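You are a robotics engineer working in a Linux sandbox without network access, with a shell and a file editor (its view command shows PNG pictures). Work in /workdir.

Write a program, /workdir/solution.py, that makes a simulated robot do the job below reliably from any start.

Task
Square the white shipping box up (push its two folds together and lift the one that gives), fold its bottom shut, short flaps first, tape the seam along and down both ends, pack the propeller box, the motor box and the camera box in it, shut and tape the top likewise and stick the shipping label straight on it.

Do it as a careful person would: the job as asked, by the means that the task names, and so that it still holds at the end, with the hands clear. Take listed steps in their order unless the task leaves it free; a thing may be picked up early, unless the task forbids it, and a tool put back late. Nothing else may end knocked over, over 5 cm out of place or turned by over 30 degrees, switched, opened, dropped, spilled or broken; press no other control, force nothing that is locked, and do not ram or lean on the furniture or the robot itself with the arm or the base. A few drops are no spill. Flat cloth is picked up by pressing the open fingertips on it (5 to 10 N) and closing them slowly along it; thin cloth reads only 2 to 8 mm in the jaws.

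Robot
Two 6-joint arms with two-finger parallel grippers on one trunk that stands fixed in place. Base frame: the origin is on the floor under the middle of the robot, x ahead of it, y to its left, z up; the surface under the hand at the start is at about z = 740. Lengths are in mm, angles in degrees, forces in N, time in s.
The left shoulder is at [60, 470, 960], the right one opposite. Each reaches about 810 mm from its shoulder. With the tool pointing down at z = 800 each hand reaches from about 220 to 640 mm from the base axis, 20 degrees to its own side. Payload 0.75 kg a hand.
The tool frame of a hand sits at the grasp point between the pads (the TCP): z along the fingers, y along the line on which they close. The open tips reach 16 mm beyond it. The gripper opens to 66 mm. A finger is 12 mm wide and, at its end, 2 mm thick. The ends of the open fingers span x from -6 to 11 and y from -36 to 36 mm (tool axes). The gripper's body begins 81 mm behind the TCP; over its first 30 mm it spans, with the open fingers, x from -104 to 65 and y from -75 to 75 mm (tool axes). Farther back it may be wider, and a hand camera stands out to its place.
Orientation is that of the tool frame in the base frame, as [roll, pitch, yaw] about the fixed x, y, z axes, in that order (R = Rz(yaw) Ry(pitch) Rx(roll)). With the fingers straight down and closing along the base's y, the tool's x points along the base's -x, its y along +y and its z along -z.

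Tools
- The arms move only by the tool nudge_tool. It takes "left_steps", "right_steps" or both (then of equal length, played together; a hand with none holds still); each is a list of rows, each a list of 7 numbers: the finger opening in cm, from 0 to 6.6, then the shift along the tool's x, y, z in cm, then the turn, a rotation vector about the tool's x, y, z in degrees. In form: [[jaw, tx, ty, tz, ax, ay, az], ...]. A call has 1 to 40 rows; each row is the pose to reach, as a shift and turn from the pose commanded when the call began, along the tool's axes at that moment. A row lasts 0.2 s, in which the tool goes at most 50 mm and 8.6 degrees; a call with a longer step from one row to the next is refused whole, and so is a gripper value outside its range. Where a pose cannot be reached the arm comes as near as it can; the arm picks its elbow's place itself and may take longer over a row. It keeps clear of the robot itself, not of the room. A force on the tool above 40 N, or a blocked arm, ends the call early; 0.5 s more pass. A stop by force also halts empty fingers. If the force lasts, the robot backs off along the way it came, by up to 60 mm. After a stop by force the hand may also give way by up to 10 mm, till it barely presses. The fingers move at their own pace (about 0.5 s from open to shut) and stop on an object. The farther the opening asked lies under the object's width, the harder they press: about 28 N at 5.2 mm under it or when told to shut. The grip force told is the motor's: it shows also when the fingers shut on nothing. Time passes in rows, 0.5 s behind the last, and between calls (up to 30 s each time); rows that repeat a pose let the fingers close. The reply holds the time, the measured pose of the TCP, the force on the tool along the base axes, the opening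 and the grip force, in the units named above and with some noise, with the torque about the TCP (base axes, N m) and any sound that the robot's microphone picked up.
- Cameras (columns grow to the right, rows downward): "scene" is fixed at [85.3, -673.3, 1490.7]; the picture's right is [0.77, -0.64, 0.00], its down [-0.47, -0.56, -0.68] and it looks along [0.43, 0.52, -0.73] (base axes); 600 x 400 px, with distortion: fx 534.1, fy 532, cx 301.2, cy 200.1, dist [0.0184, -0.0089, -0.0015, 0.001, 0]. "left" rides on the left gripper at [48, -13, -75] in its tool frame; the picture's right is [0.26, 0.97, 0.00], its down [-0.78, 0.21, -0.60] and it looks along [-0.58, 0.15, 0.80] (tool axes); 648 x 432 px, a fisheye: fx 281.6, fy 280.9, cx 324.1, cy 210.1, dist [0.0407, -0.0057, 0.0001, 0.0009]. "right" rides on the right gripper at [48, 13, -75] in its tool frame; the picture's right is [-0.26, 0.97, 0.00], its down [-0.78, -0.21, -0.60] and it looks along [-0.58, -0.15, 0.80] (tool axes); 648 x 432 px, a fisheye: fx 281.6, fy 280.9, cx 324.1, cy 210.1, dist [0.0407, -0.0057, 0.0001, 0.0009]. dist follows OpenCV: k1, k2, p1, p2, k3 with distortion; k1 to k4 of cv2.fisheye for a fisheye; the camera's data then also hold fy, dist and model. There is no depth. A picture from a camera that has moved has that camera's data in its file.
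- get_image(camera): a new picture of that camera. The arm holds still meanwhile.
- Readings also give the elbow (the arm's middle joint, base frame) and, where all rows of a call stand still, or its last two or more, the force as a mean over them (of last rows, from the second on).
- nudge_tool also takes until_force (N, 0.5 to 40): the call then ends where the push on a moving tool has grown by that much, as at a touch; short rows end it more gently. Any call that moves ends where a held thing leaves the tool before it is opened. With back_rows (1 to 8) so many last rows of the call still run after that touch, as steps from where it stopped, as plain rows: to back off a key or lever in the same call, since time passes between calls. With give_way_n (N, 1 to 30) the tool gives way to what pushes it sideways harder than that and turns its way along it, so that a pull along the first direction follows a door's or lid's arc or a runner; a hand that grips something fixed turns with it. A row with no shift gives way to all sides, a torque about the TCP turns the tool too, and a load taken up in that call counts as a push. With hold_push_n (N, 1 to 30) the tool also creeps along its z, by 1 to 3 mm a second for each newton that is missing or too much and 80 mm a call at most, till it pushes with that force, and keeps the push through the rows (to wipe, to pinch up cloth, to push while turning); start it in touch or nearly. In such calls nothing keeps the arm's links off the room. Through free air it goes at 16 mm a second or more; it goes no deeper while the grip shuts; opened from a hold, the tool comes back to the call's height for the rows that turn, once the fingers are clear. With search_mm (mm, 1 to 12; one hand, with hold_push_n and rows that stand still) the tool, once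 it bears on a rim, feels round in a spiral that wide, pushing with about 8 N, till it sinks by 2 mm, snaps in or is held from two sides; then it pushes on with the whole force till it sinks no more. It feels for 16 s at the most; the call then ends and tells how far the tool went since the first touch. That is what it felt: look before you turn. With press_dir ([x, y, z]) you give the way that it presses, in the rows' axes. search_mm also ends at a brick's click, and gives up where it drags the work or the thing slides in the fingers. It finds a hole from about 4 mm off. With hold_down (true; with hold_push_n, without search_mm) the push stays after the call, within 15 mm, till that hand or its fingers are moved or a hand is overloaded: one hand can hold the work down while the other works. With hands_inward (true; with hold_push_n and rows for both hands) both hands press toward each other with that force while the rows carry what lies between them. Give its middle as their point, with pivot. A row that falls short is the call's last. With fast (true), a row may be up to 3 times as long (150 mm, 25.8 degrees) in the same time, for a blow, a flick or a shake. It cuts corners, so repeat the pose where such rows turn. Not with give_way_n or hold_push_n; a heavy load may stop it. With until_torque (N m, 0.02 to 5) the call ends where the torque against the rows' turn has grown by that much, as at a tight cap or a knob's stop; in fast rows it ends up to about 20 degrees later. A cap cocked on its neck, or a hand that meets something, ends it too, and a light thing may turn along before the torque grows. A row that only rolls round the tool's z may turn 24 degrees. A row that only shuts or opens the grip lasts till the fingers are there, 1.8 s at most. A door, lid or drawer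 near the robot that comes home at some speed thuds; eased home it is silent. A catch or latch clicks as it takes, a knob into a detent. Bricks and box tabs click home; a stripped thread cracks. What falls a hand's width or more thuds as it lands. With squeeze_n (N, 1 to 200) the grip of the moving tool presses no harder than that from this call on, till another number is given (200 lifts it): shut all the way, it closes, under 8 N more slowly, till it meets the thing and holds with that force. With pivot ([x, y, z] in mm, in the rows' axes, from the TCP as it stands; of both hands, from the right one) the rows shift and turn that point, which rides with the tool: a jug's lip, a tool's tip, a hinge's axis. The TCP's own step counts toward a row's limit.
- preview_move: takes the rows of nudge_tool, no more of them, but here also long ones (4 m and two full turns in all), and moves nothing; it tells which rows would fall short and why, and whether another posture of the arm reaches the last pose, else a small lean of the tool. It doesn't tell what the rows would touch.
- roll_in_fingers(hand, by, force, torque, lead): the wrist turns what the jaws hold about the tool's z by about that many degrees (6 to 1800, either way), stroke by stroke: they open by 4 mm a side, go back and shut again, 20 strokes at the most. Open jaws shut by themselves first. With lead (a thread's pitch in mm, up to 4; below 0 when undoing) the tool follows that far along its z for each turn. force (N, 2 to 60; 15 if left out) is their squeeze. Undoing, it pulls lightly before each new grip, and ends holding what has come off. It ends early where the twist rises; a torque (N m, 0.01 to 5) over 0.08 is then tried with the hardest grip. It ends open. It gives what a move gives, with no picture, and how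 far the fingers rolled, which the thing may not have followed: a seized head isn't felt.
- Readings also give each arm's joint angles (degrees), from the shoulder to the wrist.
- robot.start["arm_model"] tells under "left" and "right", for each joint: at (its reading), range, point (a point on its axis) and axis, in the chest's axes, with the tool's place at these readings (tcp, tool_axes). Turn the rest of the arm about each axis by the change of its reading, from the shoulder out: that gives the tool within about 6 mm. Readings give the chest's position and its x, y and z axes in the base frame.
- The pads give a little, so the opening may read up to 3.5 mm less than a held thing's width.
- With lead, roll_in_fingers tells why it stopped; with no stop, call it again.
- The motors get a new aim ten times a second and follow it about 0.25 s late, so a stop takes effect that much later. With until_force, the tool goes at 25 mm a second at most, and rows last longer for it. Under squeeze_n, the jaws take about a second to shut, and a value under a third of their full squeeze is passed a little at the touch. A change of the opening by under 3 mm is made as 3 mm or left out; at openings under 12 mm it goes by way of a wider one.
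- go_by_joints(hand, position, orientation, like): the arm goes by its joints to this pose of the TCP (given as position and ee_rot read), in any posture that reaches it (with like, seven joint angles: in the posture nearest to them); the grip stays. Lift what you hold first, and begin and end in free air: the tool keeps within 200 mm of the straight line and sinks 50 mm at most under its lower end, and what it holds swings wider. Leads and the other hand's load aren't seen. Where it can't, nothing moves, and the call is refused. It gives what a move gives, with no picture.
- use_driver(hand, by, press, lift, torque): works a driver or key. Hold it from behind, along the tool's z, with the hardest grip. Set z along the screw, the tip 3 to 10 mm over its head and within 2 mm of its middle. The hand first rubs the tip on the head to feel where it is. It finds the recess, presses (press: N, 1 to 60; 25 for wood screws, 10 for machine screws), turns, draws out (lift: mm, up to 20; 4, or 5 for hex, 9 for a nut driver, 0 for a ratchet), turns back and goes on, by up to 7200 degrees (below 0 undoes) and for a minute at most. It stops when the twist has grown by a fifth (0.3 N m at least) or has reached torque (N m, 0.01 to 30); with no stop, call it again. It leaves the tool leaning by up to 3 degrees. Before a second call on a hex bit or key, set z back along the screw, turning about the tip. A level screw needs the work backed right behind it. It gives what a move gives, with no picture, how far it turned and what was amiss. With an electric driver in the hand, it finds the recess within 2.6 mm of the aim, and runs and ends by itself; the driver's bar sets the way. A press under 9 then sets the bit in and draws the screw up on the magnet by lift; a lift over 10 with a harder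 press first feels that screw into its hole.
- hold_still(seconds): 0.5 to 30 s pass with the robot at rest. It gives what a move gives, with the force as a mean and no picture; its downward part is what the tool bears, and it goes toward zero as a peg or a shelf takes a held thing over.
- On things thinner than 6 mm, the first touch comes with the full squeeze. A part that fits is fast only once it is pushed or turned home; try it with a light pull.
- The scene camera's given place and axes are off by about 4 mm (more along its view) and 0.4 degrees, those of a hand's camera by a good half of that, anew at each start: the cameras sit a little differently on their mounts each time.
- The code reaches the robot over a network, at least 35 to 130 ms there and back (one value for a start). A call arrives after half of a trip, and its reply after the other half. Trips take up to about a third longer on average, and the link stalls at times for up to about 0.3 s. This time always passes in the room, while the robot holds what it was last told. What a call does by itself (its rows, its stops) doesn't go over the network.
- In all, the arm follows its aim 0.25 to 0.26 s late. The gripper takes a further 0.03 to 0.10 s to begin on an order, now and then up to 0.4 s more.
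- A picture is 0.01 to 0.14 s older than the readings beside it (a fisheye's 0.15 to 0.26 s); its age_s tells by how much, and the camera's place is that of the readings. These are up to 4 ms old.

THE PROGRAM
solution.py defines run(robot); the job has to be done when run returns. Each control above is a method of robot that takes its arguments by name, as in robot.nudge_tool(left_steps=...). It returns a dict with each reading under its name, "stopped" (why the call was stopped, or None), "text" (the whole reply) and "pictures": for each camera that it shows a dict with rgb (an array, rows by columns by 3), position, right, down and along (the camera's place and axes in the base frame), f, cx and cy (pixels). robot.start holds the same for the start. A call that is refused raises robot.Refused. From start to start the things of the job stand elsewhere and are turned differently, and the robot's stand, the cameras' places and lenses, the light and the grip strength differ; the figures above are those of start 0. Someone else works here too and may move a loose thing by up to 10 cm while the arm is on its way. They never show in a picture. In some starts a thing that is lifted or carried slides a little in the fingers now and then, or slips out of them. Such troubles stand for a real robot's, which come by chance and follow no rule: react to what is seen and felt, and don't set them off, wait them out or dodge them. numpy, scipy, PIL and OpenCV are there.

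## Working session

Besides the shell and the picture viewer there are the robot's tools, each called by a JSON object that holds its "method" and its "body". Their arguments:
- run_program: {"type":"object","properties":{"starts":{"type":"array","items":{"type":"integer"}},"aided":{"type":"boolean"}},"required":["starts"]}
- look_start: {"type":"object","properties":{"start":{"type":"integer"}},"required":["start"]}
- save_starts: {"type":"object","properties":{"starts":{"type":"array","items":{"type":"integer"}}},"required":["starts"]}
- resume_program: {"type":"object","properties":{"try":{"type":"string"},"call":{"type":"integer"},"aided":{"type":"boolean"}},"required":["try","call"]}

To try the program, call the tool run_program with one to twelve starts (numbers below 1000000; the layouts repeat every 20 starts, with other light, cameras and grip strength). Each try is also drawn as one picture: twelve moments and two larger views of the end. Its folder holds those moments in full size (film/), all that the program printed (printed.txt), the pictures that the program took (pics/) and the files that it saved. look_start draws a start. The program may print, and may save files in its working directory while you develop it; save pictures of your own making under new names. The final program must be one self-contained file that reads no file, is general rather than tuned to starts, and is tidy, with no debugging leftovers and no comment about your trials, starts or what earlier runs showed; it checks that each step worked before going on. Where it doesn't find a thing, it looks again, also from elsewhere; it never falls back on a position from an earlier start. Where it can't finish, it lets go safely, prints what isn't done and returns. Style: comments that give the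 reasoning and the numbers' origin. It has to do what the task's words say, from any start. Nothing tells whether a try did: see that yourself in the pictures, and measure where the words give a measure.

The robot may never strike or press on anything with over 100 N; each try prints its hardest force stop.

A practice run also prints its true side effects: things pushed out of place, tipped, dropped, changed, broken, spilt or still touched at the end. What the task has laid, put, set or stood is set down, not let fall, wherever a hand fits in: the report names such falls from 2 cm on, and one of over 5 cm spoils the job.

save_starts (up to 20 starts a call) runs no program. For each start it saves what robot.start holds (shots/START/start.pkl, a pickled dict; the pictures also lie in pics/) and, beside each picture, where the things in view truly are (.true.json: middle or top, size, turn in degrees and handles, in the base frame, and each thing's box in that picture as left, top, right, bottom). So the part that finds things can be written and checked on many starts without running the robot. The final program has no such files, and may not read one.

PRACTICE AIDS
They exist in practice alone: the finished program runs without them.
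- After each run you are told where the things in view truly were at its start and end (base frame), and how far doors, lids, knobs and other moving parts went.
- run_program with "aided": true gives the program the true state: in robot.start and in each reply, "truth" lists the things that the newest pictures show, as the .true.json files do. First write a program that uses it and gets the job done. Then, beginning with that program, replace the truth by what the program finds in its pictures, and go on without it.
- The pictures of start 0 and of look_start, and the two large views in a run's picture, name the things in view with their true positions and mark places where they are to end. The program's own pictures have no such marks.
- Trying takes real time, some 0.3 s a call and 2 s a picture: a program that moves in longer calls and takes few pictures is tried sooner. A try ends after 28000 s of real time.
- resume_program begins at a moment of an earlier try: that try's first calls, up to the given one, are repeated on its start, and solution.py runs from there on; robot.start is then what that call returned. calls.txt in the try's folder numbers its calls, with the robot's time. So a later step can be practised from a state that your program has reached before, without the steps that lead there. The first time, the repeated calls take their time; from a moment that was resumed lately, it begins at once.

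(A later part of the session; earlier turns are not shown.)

```bash
cd /workdir; ls; wc final/*.py; cat b.sh
```

```text
__pycache__
b.sh
final
pics
runs
shots
solution.py
src
start0
tools
v
  191   810  5494 final/1geo.py
  185  1093  8850 final/2bot.py
  240  1424 11153 final/3plan.py
  282  2050 15388 final/4see.py
  208  1231  9084 final/5things.py
  441  2845 20887 final/6acts.py
  152  1028  8487 final/7look.py
  133   876  7036 final/8plan.py
  178   831  8256 final/9job.py
 2010 12188 94635 total
#!/bin/bash
cd /workdir; cat "$@" > solution.py; python3 -m py_compile solution.py && echo built $(wc -l < solution.py)
```

```bash
cd /workdir; cat final/1geo.py final/2bot.py final/3plan.py
```

```text
"""Squares up the flat shipping box, shuts and tapes its bottom, packs it, shuts and tapes its top and labels it.

Lengths are in mm, angles in degrees, forces in N. Poses are 4 x 4 matrices in the base frame.
"""
import copy
import functools
import itertools

import cv2
import numpy as np
from scipy.spatial.transform import Rotation

X, Y, Z = np.eye(3)
HANDS = ("left", "right")
TABLE = 740.0


class Hindered(Exception):
    """A motion could not be made as planned. The step looks again and has another try."""


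class GiveUp(Exception):
    """A step cannot be done."""


class Unknown:
    """Numbers that the pictures have to tell, with what is expected of them beforehand and how surely."""

    def __init__(self, spread, value=0.0):
        self.spread = np.array(spread, float)
        self.expect(value)

    def expect(self, value):
        self.value = np.zeros(len(self.spread)) + value
        self.expected = self.value.copy()


# ---------------------------------------------------------------------------------------------------------------
# Geometry


def vec(*v):
    return np.array(v, float)


def unit(v):
    v = np.asarray(v, float)
    return v / np.linalg.norm(v)


def sin(deg):
    return np.sin(np.radians(deg))


def cos(deg):
    return np.cos(np.radians(deg))


def rx(deg):
    c, s = cos(deg), sin(deg)
    return np.array([[1, 0, 0], [0, c, -s], [0, s, c]])


def ry(deg):
    c, s = cos(deg), sin(deg)
    return np.array([[c, 0, s], [0, 1, 0], [-s, 0, c]])


def rz(deg):
    c, s = cos(deg), sin(deg)
    return np.array([[c, -s, 0], [s, c, 0], [0, 0, 1]])


def rotv(v):
    """Rotation matrix of a rotation vector."""
    return cv2.Rodrigues(np.radians(np.asarray(v, float)))[0]


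def logr(R):
    return Rotation.from_matrix(R).as_rotvec(degrees=True)


def pose(p=(0, 0, 0), R=None):
    T = np.eye(4)
    T[:3, 3] = p
    if R is not None:
        T[:3, :3] = R
    return T


def nudged(v):
    """The pose of a shift and a rotation vector."""
    return pose(v[:3], rotv(v[3:6]))


def shifted(T, d):
    return pose(T[:3, 3] + np.asarray(d, float), T[:3, :3])


def inv(T):
    return pose(-T[:3, :3].T @ T[:3, 3], T[:3, :3].T)


def apply(T, points):
    return np.asarray(points, float) @ T[:3, :3].T + T[:3, 3]


def axes_zx(z, x):
    """Axes with that z and with x as near to `x` as can be."""
    z = unit(z)
    x = unit(np.asarray(x, float) - z * np.dot(x, z))
    return np.array([x, [z[1] * x[2] - z[2] * x[1], z[2] * x[0] - z[0] * x[2], z[0] * x[1] - z[1] * x[0]], z]).T


def blend(A, B, s):
    return pose(A[:3, 3] + s * (B[:3, 3] - A[:3, 3]), A[:3, :3] @ rotv(s * logr(A[:3, :3].T @ B[:3, :3])))


def gap(A, B):
    """Distance and angle between two poses."""
    cosine = (np.sum(A[:3, :3] * B[:3, :3]) - 1) / 2
    return np.linalg.norm(A[:3, 3] - B[:3, 3]), np.degrees(np.arccos(np.clip(cosine, -1, 1)))


def wrap(angle, period=360.0):
    return (angle + period / 2) % period - period / 2


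def heading(v):
    return np.degrees(np.arctan2(v[1], v[0]))


def lean(azimuth, angle):
    """The direction that points down, swung by `angle` toward `azimuth`."""
    return rz(azimuth) @ vec(sin(angle), 0, -cos(angle))


def tip_at(point, z, x, across=3.5):
    """Tool pose with the fingers' end at `point`. That end spans x from -2 to 9; `across` picks the place on it."""
    R = axes_zx(z, x)
    return pose(np.asarray(point, float) - R @ [across, 0, 16], R)


# ---------------------------------------------------------------------------------------------------------------
# The arms

# Link lengths as they follow from robot.start["arm_model"]; the left arm is the right one's mirror.
SHOULDER = {"left": vec(60, 470, 960), "right": vec(60, -470, 960)}
MIRROR = {"left": vec(-1, 1, 1, -1, 1, -1), "right": np.ones(6)}
UPPER, FORE, HAND = vec(59.55, 0, 300), 300.0, 199.7
# The joints' ranges less a reserve for sag, friction and zero errors; elbow and wrist stay clear of being straight.
Q_MIN, Q_MAX = vec(-120, -95, 22, -168, 8, -168), vec(120, 68, 168, 168, 121, 168)


def other(hand):
    return HANDS[hand == "left"]


def chain(hand, q):
    """Tool pose, and a point on and the direction of each joint's axis."""
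    R1 = rz(q[0])
    R2 = R1 @ ry(q[1])
    R3 = R2 @ ry(q[2])
    R4 = R3 @ rz(q[3])
    R6 = R4 @ ry(q[4]) @ rz(q[5])
    s = SHOULDER[hand]
    e = s + R2 @ UPPER
    w = e + R3[:, 2] * FORE
    return (pose(w + R6[:, 2] * HAND, R6), np.array([s, s, e, w, w, w]),
            np.array([Z, R1[:, 1], R1[:, 1], R3[:, 2], R4[:, 1], R6[:, 2]]))


def fk(hand, q):
    return chain(hand, q)[0]


def ik(hand, T, flipped=False):
    """Elbow-up joint angles for a tool pose. The wrist bends one way only, so no path crosses its singularity."""
    w = T[:3, 3] - T[:3, 2] * HAND - SHOULDER[hand]
    q1 = np.degrees(np.arctan2(w[1], w[0]))
    d, a = np.linalg.norm(w), np.linalg.norm(UPPER)
    bend = np.arccos(np.clip((d * d - a * a - FORE ** 2) / (2 * a * FORE), -1, 1))
    lean = np.arctan2(np.hypot(w[0], w[1]), w[2]) - np.arctan2(FORE * np.sin(bend), a + FORE * np.cos(bend))
    off = np.arctan2(UPPER[0], UPPER[2])
    q2, q3 = np.degrees(lean - off), np.degrees(bend + off)
    W = (rz(q1) @ ry(q2 + q3)).T @ T[:3, :3]
    sign = -1 if flipped else 1
    q4 = np.degrees(np.arctan2(sign * W[1, 2], sign * W[0, 2]))
    q5 = sign * np.degrees(np.arccos(np.clip(W[2, 2], -1, 1)))
    V = (rz(q4) @ ry(q5)).T @ W
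    return vec(q1, q2, q3, q4, q5, np.degrees(np.arctan2(V[1, 0], V[0, 0])))


# A joint comes to rest short of its command: by its friction in the way it last turned, and by what its soft
# drive yields to a torque. Both were measured on the arms (degrees; degrees per N m).
FRICTION = vec(0.15, 0.5, 0.42, 0.19, 0.26, 0.2)
FRICTION_PER_NM = vec(0, 0.088, 0, 0, 0, 0)
YIELD_PER_NM = vec(0.3, 0.205, 0.085, 0.54, 0.25, 1.1)
OPEN = 66.0


def joint_torques(points, axes, at, force, last=5):
    """Torques (N m) that a force at a point puts on the joints up to `last`."""
    torques = np.einsum("ij,ij->i", np.cross(at - points, force), axes) / 1000
    torques[last + 1:] = 0
    return torques


class Arm:
    """One arm. `q` are its joints as read; poses are true ones, corrected by the errors that the pictures showed."""

    def __init__(self, hand):
        self.hand = hand
        # Zero errors of the six joints, then the shift and the tilt of the arm's foot (it dips a little forward).
        self.errors = Unknown([1, 1, 1, 3, 3, 3, 4, 4, 3, 0.3, 0.3], [0] * 9 + [0.1, 0.4])
        self.q = self.told = self.opening = self.cmd = self.goal = self.held = None
        self.way, self.trim, self.push = np.zeros(6), np.zeros(6), np.zeros(3)
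        self.jaw = OPEN

    def read(self, reply):
        h = self.hand
        self.told = pose(reply[h + "_position"], Rotation.from_euler("xyz", reply[h + "_ee_rot"], degrees=True).as_matrix())
        self.q = ik(h, self.told, flipped=reply[h + "_joint angles"][5] < 0)
        self.opening = reply[h + "_finger_gap"]

    def foot(self):
        errors, shoulder = self.errors.value, SHOULDER[self.hand]
        R = rotv([errors[9], errors[10], 0])
        return pose(shoulder + errors[6:9] - R @ shoulder, R)

    def pose_at(self, q):
        return self.foot() @ fk(self.hand, q + self.errors.value[:6])

    def joints_at(self, T):
        return ik(self.hand, inv(self.foot()) @ T) - self.errors.value[:6]

    @property
    def pose(self):
        return self.pose_at(self.q)

    def command(self, q, before, push):
        """The pose to command so that the joints come from `before` to q and press with `push` there."""
        self.way = np.where(np.abs(q - before) > 0.03, np.sign(q - before), self.way)
        T, points, axes = chain(self.hand, q)
        weights = [((points[1] + points[2]) / 2, 0.8, 1), ((points[2] + points[3]) / 2, 0.7, 2), (apply(T, [-12, 0, -110]), 0.9, 5)]
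        tip = apply(T, [3.5, 0, 16])
        if self.held:
            weights.append((apply(T @ self.held.in_hand, self.held.middle), self.held.mass, 5))
            tip = apply(T @ self.held.in_hand, self.held.tip)
        torque = sum(joint_torques(points, axes, at, -9.81 * kg * Z, last) for at, kg, last in weights)
        torque -= joint_torques(points, axes, tip, push)
        friction = FRICTION + FRICTION_PER_NM * np.abs(torque)
        return fk(self.hand, q + self.way * friction - YIELD_PER_NM * torque + self.trim)


def subdivide(starts, paths, step, turn):
    """Cuts the hands' paths alike into pieces of at most `step` mm and `turn` degrees."""
    before, rows = dict(starts), {h: [] for h in paths}
    for k in range(len(next(iter(paths.values())))):
        n = max(int(np.ceil(max(np.array(gap(before[h], paths[h][k])) / [step, turn]) - 1e-3)) for h in paths) or 1
        for h in paths:
            rows[h] += [blend(before[h], paths[h][k], (i + 1) / n) for i in range(n)]
            before[h] = paths[h][k]
    return rows


def as_lists(poses):
    return {h: p if isinstance(p, list) else [p] for h, p in poses.items()}


class Bot:
    """Moves the soft arms to true poses, and presses with them by commanding what the wanted force will bend them."""

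    def __init__(self, robot):
        self.robot = robot
        self.arms = {h: Arm(h) for h in HANDS}
        self.read(robot.start)

    def read(self, reply):
        self.reply = reply
        for arm in self.arms.values():
            arm.read(reply)

    def take_over(self, *hands):
        """Rows count from the commanded pose, which no reading tells: command one that holds the arm where it is."""
        for h in hands:
            arm = self.arms[h]
            arm.way, arm.trim = np.zeros(6), np.zeros(6)
            arm.cmd = arm.command(arm.q, arm.q, arm.push)
            try:
                self.read(self.robot.go_by_joints(
                    hand=h, position=arm.cmd[:3, 3].tolist(), like=np.insert(arm.q * MIRROR[h], 2, 0).tolist(),
                    orientation=Rotation.from_matrix(arm.cmd[:3, :3]).as_euler("xyz", degrees=True).tolist()))
            except self.robot.Refused:
                arm.cmd = arm.told
            arm.goal = arm.pose

    def send(self, commands, wait):
        """Plays commanded poses and then `wait` rows at rest. Gives the reason if the robot stopped on the way."""
        rows = subdivide({h: self.arms[h].cmd for h in commands}, commands, 49, 8.5)
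        rows = {h: r + r[-1:] * wait for h, r in rows.items()}
        for first in range(0, len(next(iter(rows.values()))), 40):
            steps = {}
            for h in rows:
                arm, part = self.arms[h], rows[h][first:first + 40]
                shifts = [inv(arm.cmd) @ T for T in part]
                steps[h + "_steps"] = [[arm.jaw / 10, *(D[:3, 3] / 10).tolist(), *logr(D[:3, :3]).tolist()] for D in shifts]
                arm.cmd = part[-1]
            self.read(self.robot.nudge_tool(**steps))
            stopped = self.reply["stopped"]
            if stopped:
                self.take_over(*rows)
                return stopped
        return None

    def follow(self, joint_rows, push=None, wait=1):
        """Takes the arms through rows of joint angles; `push` is reached within the first three rows.

        The force is reckoned from the motors, and friction alone can trip its stop: then the rest goes at half speed.
        """
        for _ in range(3):
            commands = {}
            for h, rows in joint_rows.items():
                arm, wanted = self.arms[h], np.asarray((push or {}).get(h, np.zeros(3)), float)
                before, commands[h] = arm.q, []
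                for k, q in enumerate(rows):
                    share = min(1.0, (k + 1) / min(3, len(rows)))
                    commands[h].append(arm.command(q, before, arm.push + share * (wanted - arm.push)))
                    before = np.where(np.abs(q - before) > 0.03, q, before)
                arm.goal, arm.push = arm.pose_at(rows[-1]), wanted
            stopped = self.send(commands, wait)
            for arm in self.arms.values():
                if arm.held and arm.opening < arm.held.width - 8:
                    raise Hindered(f"the {arm.held.name} has left the fingers")
            if not stopped:
                return
            if "left the tool" in stopped:
                break
            k = np.argmin(sum(np.abs(np.array(rows) - self.arms[h].q).sum(axis=1) for h, rows in joint_rows.items()))
            rest = {h: [self.arms[h].q] + rows[k:] for h, rows in joint_rows.items()}
            joint_rows = {h: [q for a, b in zip(rows, rows[1:]) for q in ((a + b) / 2, b)] for h, rows in rest.items()}
        raise Hindered(stopped)

    def move(self, step=25, turn=6, push=None, wait=1, **poses):
        """Moves the hands on straight lines through one pose each, or through lists of as many poses."""
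        rows = subdivide({h: self.arms[h].goal for h in poses}, as_lists(poses), step, turn)
        self.follow({h: [self.arms[h].joints_at(T) for T in rows[h]] for h in rows}, push, wait)

    def settle(self, *hands, tolerance=1.0):
        """In free air: trims the commands until the hands are where they were sent. Straight moves keep the trim."""
        for _ in range(5):
            commands = {}
            for h in hands:
                arm = self.arms[h]
                far, turned = gap(arm.pose, arm.goal)
                if far > tolerance or turned > 0.7 * tolerance:
                    q = arm.joints_at(arm.goal)
                    short = q - arm.q
                    arm.trim = np.clip(arm.trim + np.where(short * arm.way > 0, 0.9, 0.4) * short * (np.abs(short) > 0.03), -2, 2)
                    commands[h] = [arm.command(q, arm.q, arm.push)]
            if not commands:
                return
            if self.send(commands, wait=0):
                raise Hindered("a hand met something")

    def jaws(self, **openings):
        """Sets the openings that the jaws take with the next move."""
        for h, opening in openings.items():
            self.arms[h].jaw = opening

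    def grip(self, **openings):
        """Opens or shuts the jaws with the hands still. Card that gives way can stop the call; then it is repeated."""
        self.jaws(**openings)
        for _ in range(2):
            if not self.send({h: [self.arms[h].cmd] for h in openings}, wait=2):
                return


# ---------------------------------------------------------------------------------------------------------------
# Keeping clear. Things are blocks, the arms and what they hold are balls (x, y, z, radius).


def block(centre, size, R=None):
    return pose(centre, R), np.asarray(size, float) / 2


def moved(T, balls):
    return np.column_stack([apply(T, balls[:, :3]), balls[:, 3]])


def fill(blocks):
    """Balls that fill the blocks."""
    balls = []
    for T, half in blocks:
        r = half.min()
        spots = [np.linspace(r - h, h - r, int(np.ceil((h - r) / max(r, 19))) + 1) for h in half]
        balls += [[*apply(T, p), 1.15 * r] for p in itertools.product(*spots)]
    return np.array(balls)


class Space:
    def __init__(self, blocks):
        back = np.array([inv(T)[:3] for T, _ in blocks])
        self.axes, self.origins = back[:, :, :3].reshape(-1, 3), back[:, :, 3].reshape(-1, 1)
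        self.halves = np.array([half for _, half in blocks]).reshape(-1, 1)

    def gap(self, balls):
        """Least distance of the balls from the blocks; below zero where they overlap."""
        out = (np.abs(self.axes @ balls[:, :3].T + self.origins) - self.halves).reshape(-1, 3, len(balls))
        distance = np.sqrt((np.maximum(out, 0) ** 2).sum(axis=1)) + np.minimum(out.max(axis=1), 0)
        return (distance - balls[:, 3]).min()


# The robot's plate, which overhangs the table, and the mast on it; and the feet of the arms.
BODY = Space([block([-115, 0, 783], [600, 1400, 100]), block([-260, 0, 1300], [150, 200, 1000])])
FEET = Space([block(SHOULDER[h] - 50 * Z, [150, 150, 200]) for h in HANDS])
# In tool axes: the jaws' rail, their motor, the camera, the counterweight on the other side, the wrist; one finger.
HAND_BALLS = np.array([(0, y, -89, 24) for y in range(-56, 57, 28)] + [
    (-13, 0, -122, 35), (55, 13, -82, 18), (55, -13, -82, 18), (-50, 0, -120, 25), (-97, -22, -118, 30),
    (-97, 22, -118, 30), (-5, 0, -165, 38), (0, 0, -205, 38)], float)
FINGER_BALLS = np.array([(3, 2, 11, 5), (2, 5, -2, 9), (1, 9, -22, 16), (0, 13, -48, 25)], float)
LINK_RADIUS, LINK_BALLS, REACH = 36.0, 11, 603.0


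def arm_balls(hand, q, opening, load=None):
    """Balls on upper arm and forearm, then on the hand's body, then on the fingers and on the load (in tool axes)."""
    T, points, _ = chain(hand, q)
    along = np.linspace(0, 1, 7)[:, None]
    links = np.vstack([points[1] + along[2:] * (points[2] - points[1]), points[2] + along[1:] * (points[3] - points[2])])
    finger = FINGER_BALLS + [0, opening / 2, 0, 0]
    local = np.vstack([HAND_BALLS, finger, finger * [1, -1, 1, 1]] + ([] if load is None else [load]))
    return np.vstack([np.column_stack([links, np.full(LINK_BALLS, LINK_RADIUS)]), moved(T, local)])


def true_balls(arm, q, opening, load=None):
    return moved(arm.foot(), arm_balls(arm.hand, q + arm.errors.value[:6], opening, load))


def apart(ours, theirs):
    return (np.linalg.norm(ours[:, None, :3] - theirs[:, :3], axis=2) - ours[:, 3:] - theirs[:, 3]).min()


def body_gap(arm, q, opening, balls):
    """The robot keeps clear of its body by its readings, so that has to hold both as read and in truth."""
    true = min(BODY.gap(balls), FEET.gap(balls[LINK_BALLS:]))
    return min(true, BODY.gap(arm_balls(arm.hand, q, opening))) if true < 50 else true


class Cramped(Exception):
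    """A rehearsed action has too little room."""


class Rehearsal:
    """Takes the same orders as the real bot but moves nothing: it finds the least room (mm) that an action would have."""

    def __init__(self, arms, space, need):
        self.arms, self.space, self.need, self.room = arms, space, need, np.inf
        self.jaw, self.load = {h: OPEN for h in HANDS}, {h: None for h in HANDS}
        self.at, self.q, self.balls, self.swept = {}, {}, {}, []

    def limit(self, room):
        self.room = min(self.room, room)
        if self.room <= self.need:
            raise Cramped

    def travel(self, **poses):
        for h, T in poses.items():
            arm = self.arms[h]
            q = arm.joints_at(T)
            stretch = REACH - np.linalg.norm(T[:3, 3] - HAND * T[:3, 2] - SHOULDER[h])
            # A degree of a joint's range counts as 3 mm; the elbow's lower end is taken care of by the stretch.
            self.limit(min(stretch, 3 * (Q_MAX - q).min(), 3 * np.delete(q - Q_MIN, 2).min()))
            balls = true_balls(arm, q, self.jaw[h], self.load[h])
            body = balls[:LINK_BALLS + len(HAND_BALLS)]
            # The balls stand out beyond the parts by some 5 mm, and fingers and load may well touch the table.
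            self.limit(5 + min(self.space.gap(balls), body_gap(arm, q, self.jaw[h], balls), (body[:, 2] - body[:, 3]).min() - TABLE + 10))
            self.at[h], self.q[h], self.balls[h] = T, q, balls
            self.swept.append(balls)
        if len(self.balls) == 2:
            self.limit(10 + apart(*self.balls.values()))

    def arrive(self, thing, **poses):
        self.travel(**poses)

    def move(self, step=None, turn=None, push=None, wait=None, **poses):
        paths = as_lists(poses)
        if self.at.keys() >= paths.keys():
            paths = subdivide(self.at, paths, 50, 25)
        count = len(next(iter(paths.values())))
        for k in range(count):
            now, before = {h: path[k] for h, path in paths.items()}, dict(self.q)
            if k == count - 1 or any(h not in self.at or max(np.array(gap(self.at[h], T)) / [25, 15]) > 1 for h, T in now.items()):
                self.travel(**now)
                # A wrist that whirls round passes its singularity or the end of its range.
                self.limit(min(90 - np.abs(self.q[h] - before.get(h, self.q[h])).max() for h in now))

    def jaws(self, **openings):
        self.jaw.update(openings)

    grip = jaws

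    def hold(self, hand, thing, grasp):
        grasp = inv(thing.in_hand) if thing.holder else grasp
        self.load[hand] = moved(inv(grasp), thing.own_balls)
        return grasp

    def release(self, hand):
        self.load[hand] = None

    def sweep(self, balls):
        """Takes in the room that the moving box needs. Flat, it passes under the robot's plate."""
        self.limit(min(self.space.gap(balls), BODY.gap(np.vstack([balls[balls[:, 2] > TABLE + 25], [500, 0, 0, 0]]))))
        self.swept.append(balls + [0, 0, 0, 8])

    def settle(self, *hands, tolerance=None):
        pass


class Mover(Bot):
    """Adds free travel that keeps clear of the things, of the robot's body and of the other arm."""

    def __init__(self, robot):
        super().__init__(robot)
        self.things, self.fixed = [], []
        self.chance = np.random.default_rng(0)

    def space(self, without=(), also=()):
        things = [thing for thing in self.things if thing not in without and not thing.holder]
        return Space(self.fixed + [b for thing in [*things, *also] for b in thing.blocks()])

    def load(self, hand):
        held = self.arms[hand].held
        return moved(held.in_hand, held.own_balls) if held else None

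    def balls(self, hand):
        arm = self.arms[hand]
        return true_balls(arm, arm.q, arm.opening, self.load(hand))

    def release(self, hand):
        self.arms[hand].held.set_free()

    def sweep(self, balls):
        """Only a rehearsal needs to know."""

    def rehearse(self, space, need, action, *arguments):
        """Rehearses an action, and breaks off where it has no more room than `need`."""
        rehearsal = Rehearsal(self.arms, space, need)
        try:
            action(rehearsal, *arguments)
        except Cramped:
            pass
        return rehearsal

    def route(self, hand, goal, margin=22.0):
        """Waypoints in joint space. Near its ends a route need be no clearer than the ends are."""
        arm, space, load = self.arms[hand], self.space(), self.load(hand)
        start, opening, theirs = arm.q, max(arm.opening, arm.jaw), self.balls(other(hand))
        weights = vec(1, 1, 0.8, 0.35, 0.4, 0.25)

        def length(dq):
            return np.abs(dq * weights).sum(axis=-1)

        def gaps(q):
            balls = true_balls(arm, q, opening, load)
            return vec(space.gap(balls), (balls[:, 2] - balls[:, 3]).min() - TABLE, body_gap(arm, q, opening, balls), apart(balls, theirs) - 12)

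        ends = [(q, gaps(q) - 1.5) for q in (start, goal)]

        def free(a, b):
            n = int(length(b - a) / 2) + 1
            for k in sorted(range(1, n + 1), key=lambda k: k * 0.618 % 1):
                q = a + (b - a) * k / n
                if (gaps(q) < np.minimum(margin, np.min([there + 1.2 * length(q - end) for end, there in ends], axis=0))).any():
                    return False
            return True

        if free(start, goal):
            return [start, goal]
        # Two trees grow toward each other from both ends (RRT-Connect); then the path is cut short.
        low = np.maximum(np.minimum(start, goal) - vec(30, 45, 45, 40, 40, 25), Q_MIN)
        high = np.minimum(np.maximum(start, goal) + vec(30, 15, 45, 40, 40, 25), Q_MAX)
        trees = [[[start]], [[goal]]]
        for count in range(3000):
            grow, meet = trees[count % 2], trees[1 - count % 2]
            sample = self.chance.uniform(low, high)
            near = grow[length(np.array([branch[-1] for branch in grow]) - sample).argmin()]
            new = near[-1] + min(1, self.chance.uniform(3, 40) / length(near[-1] - sample)) * (sample - near[-1])
            if not free(near[-1], new):
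                continue
            grow.append(near + [new])
            mate = meet[length(np.array([branch[-1] for branch in meet]) - new).argmin()]
            if free(new, mate[-1]):
                path = (grow[-1] + mate[::-1])[::-1 if count % 2 else 1]
                for _ in range(30):
                    i, j = sorted(self.chance.choice(len(path) - 1, 2, replace=False))
                    a, b = (path[k] + self.chance.uniform() * (path[k + 1] - path[k]) for k in (i, j))
                    if free(a, b):
                        path = path[:i + 1] + [a, b] + path[j + 1:]
                return path
        raise Hindered(f"no free way for the {hand} arm")

    def travel(self, **poses):
        """Takes the hands to these poses, first the one that the other would not stand in the way of."""
        goals = {h: self.arms[h].joints_at(T) for h, T in poses.items()}
        order = sorted(poses, key=lambda h: -apart(true_balls(self.arms[h], goals[h], OPEN, self.load(h)), self.balls(other(h))))
        for h in order:
            arm, path = self.arms[h], self.route(h, goals[h])
            fine = [a + (b - a) * s for a, b in zip(path, path[1:]) for s in np.linspace(0, 1, int(2 * np.abs(b - a).max()) + 2)[1:]]
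            step, turn = (25, 5) if arm.held else (40, 7.5)
            rows = [arm.q]
            for q, after in zip(fine, fine[1:]):
                far, turned = gap(fk(h, rows[-1]), fk(h, after))
                if far > step or turned > turn or np.abs(after - rows[-1]).max() > 9:
                    rows.append(q)
            arm.trim = np.zeros(6)
            self.follow({h: rows[1:] + [goals[h]]})
```

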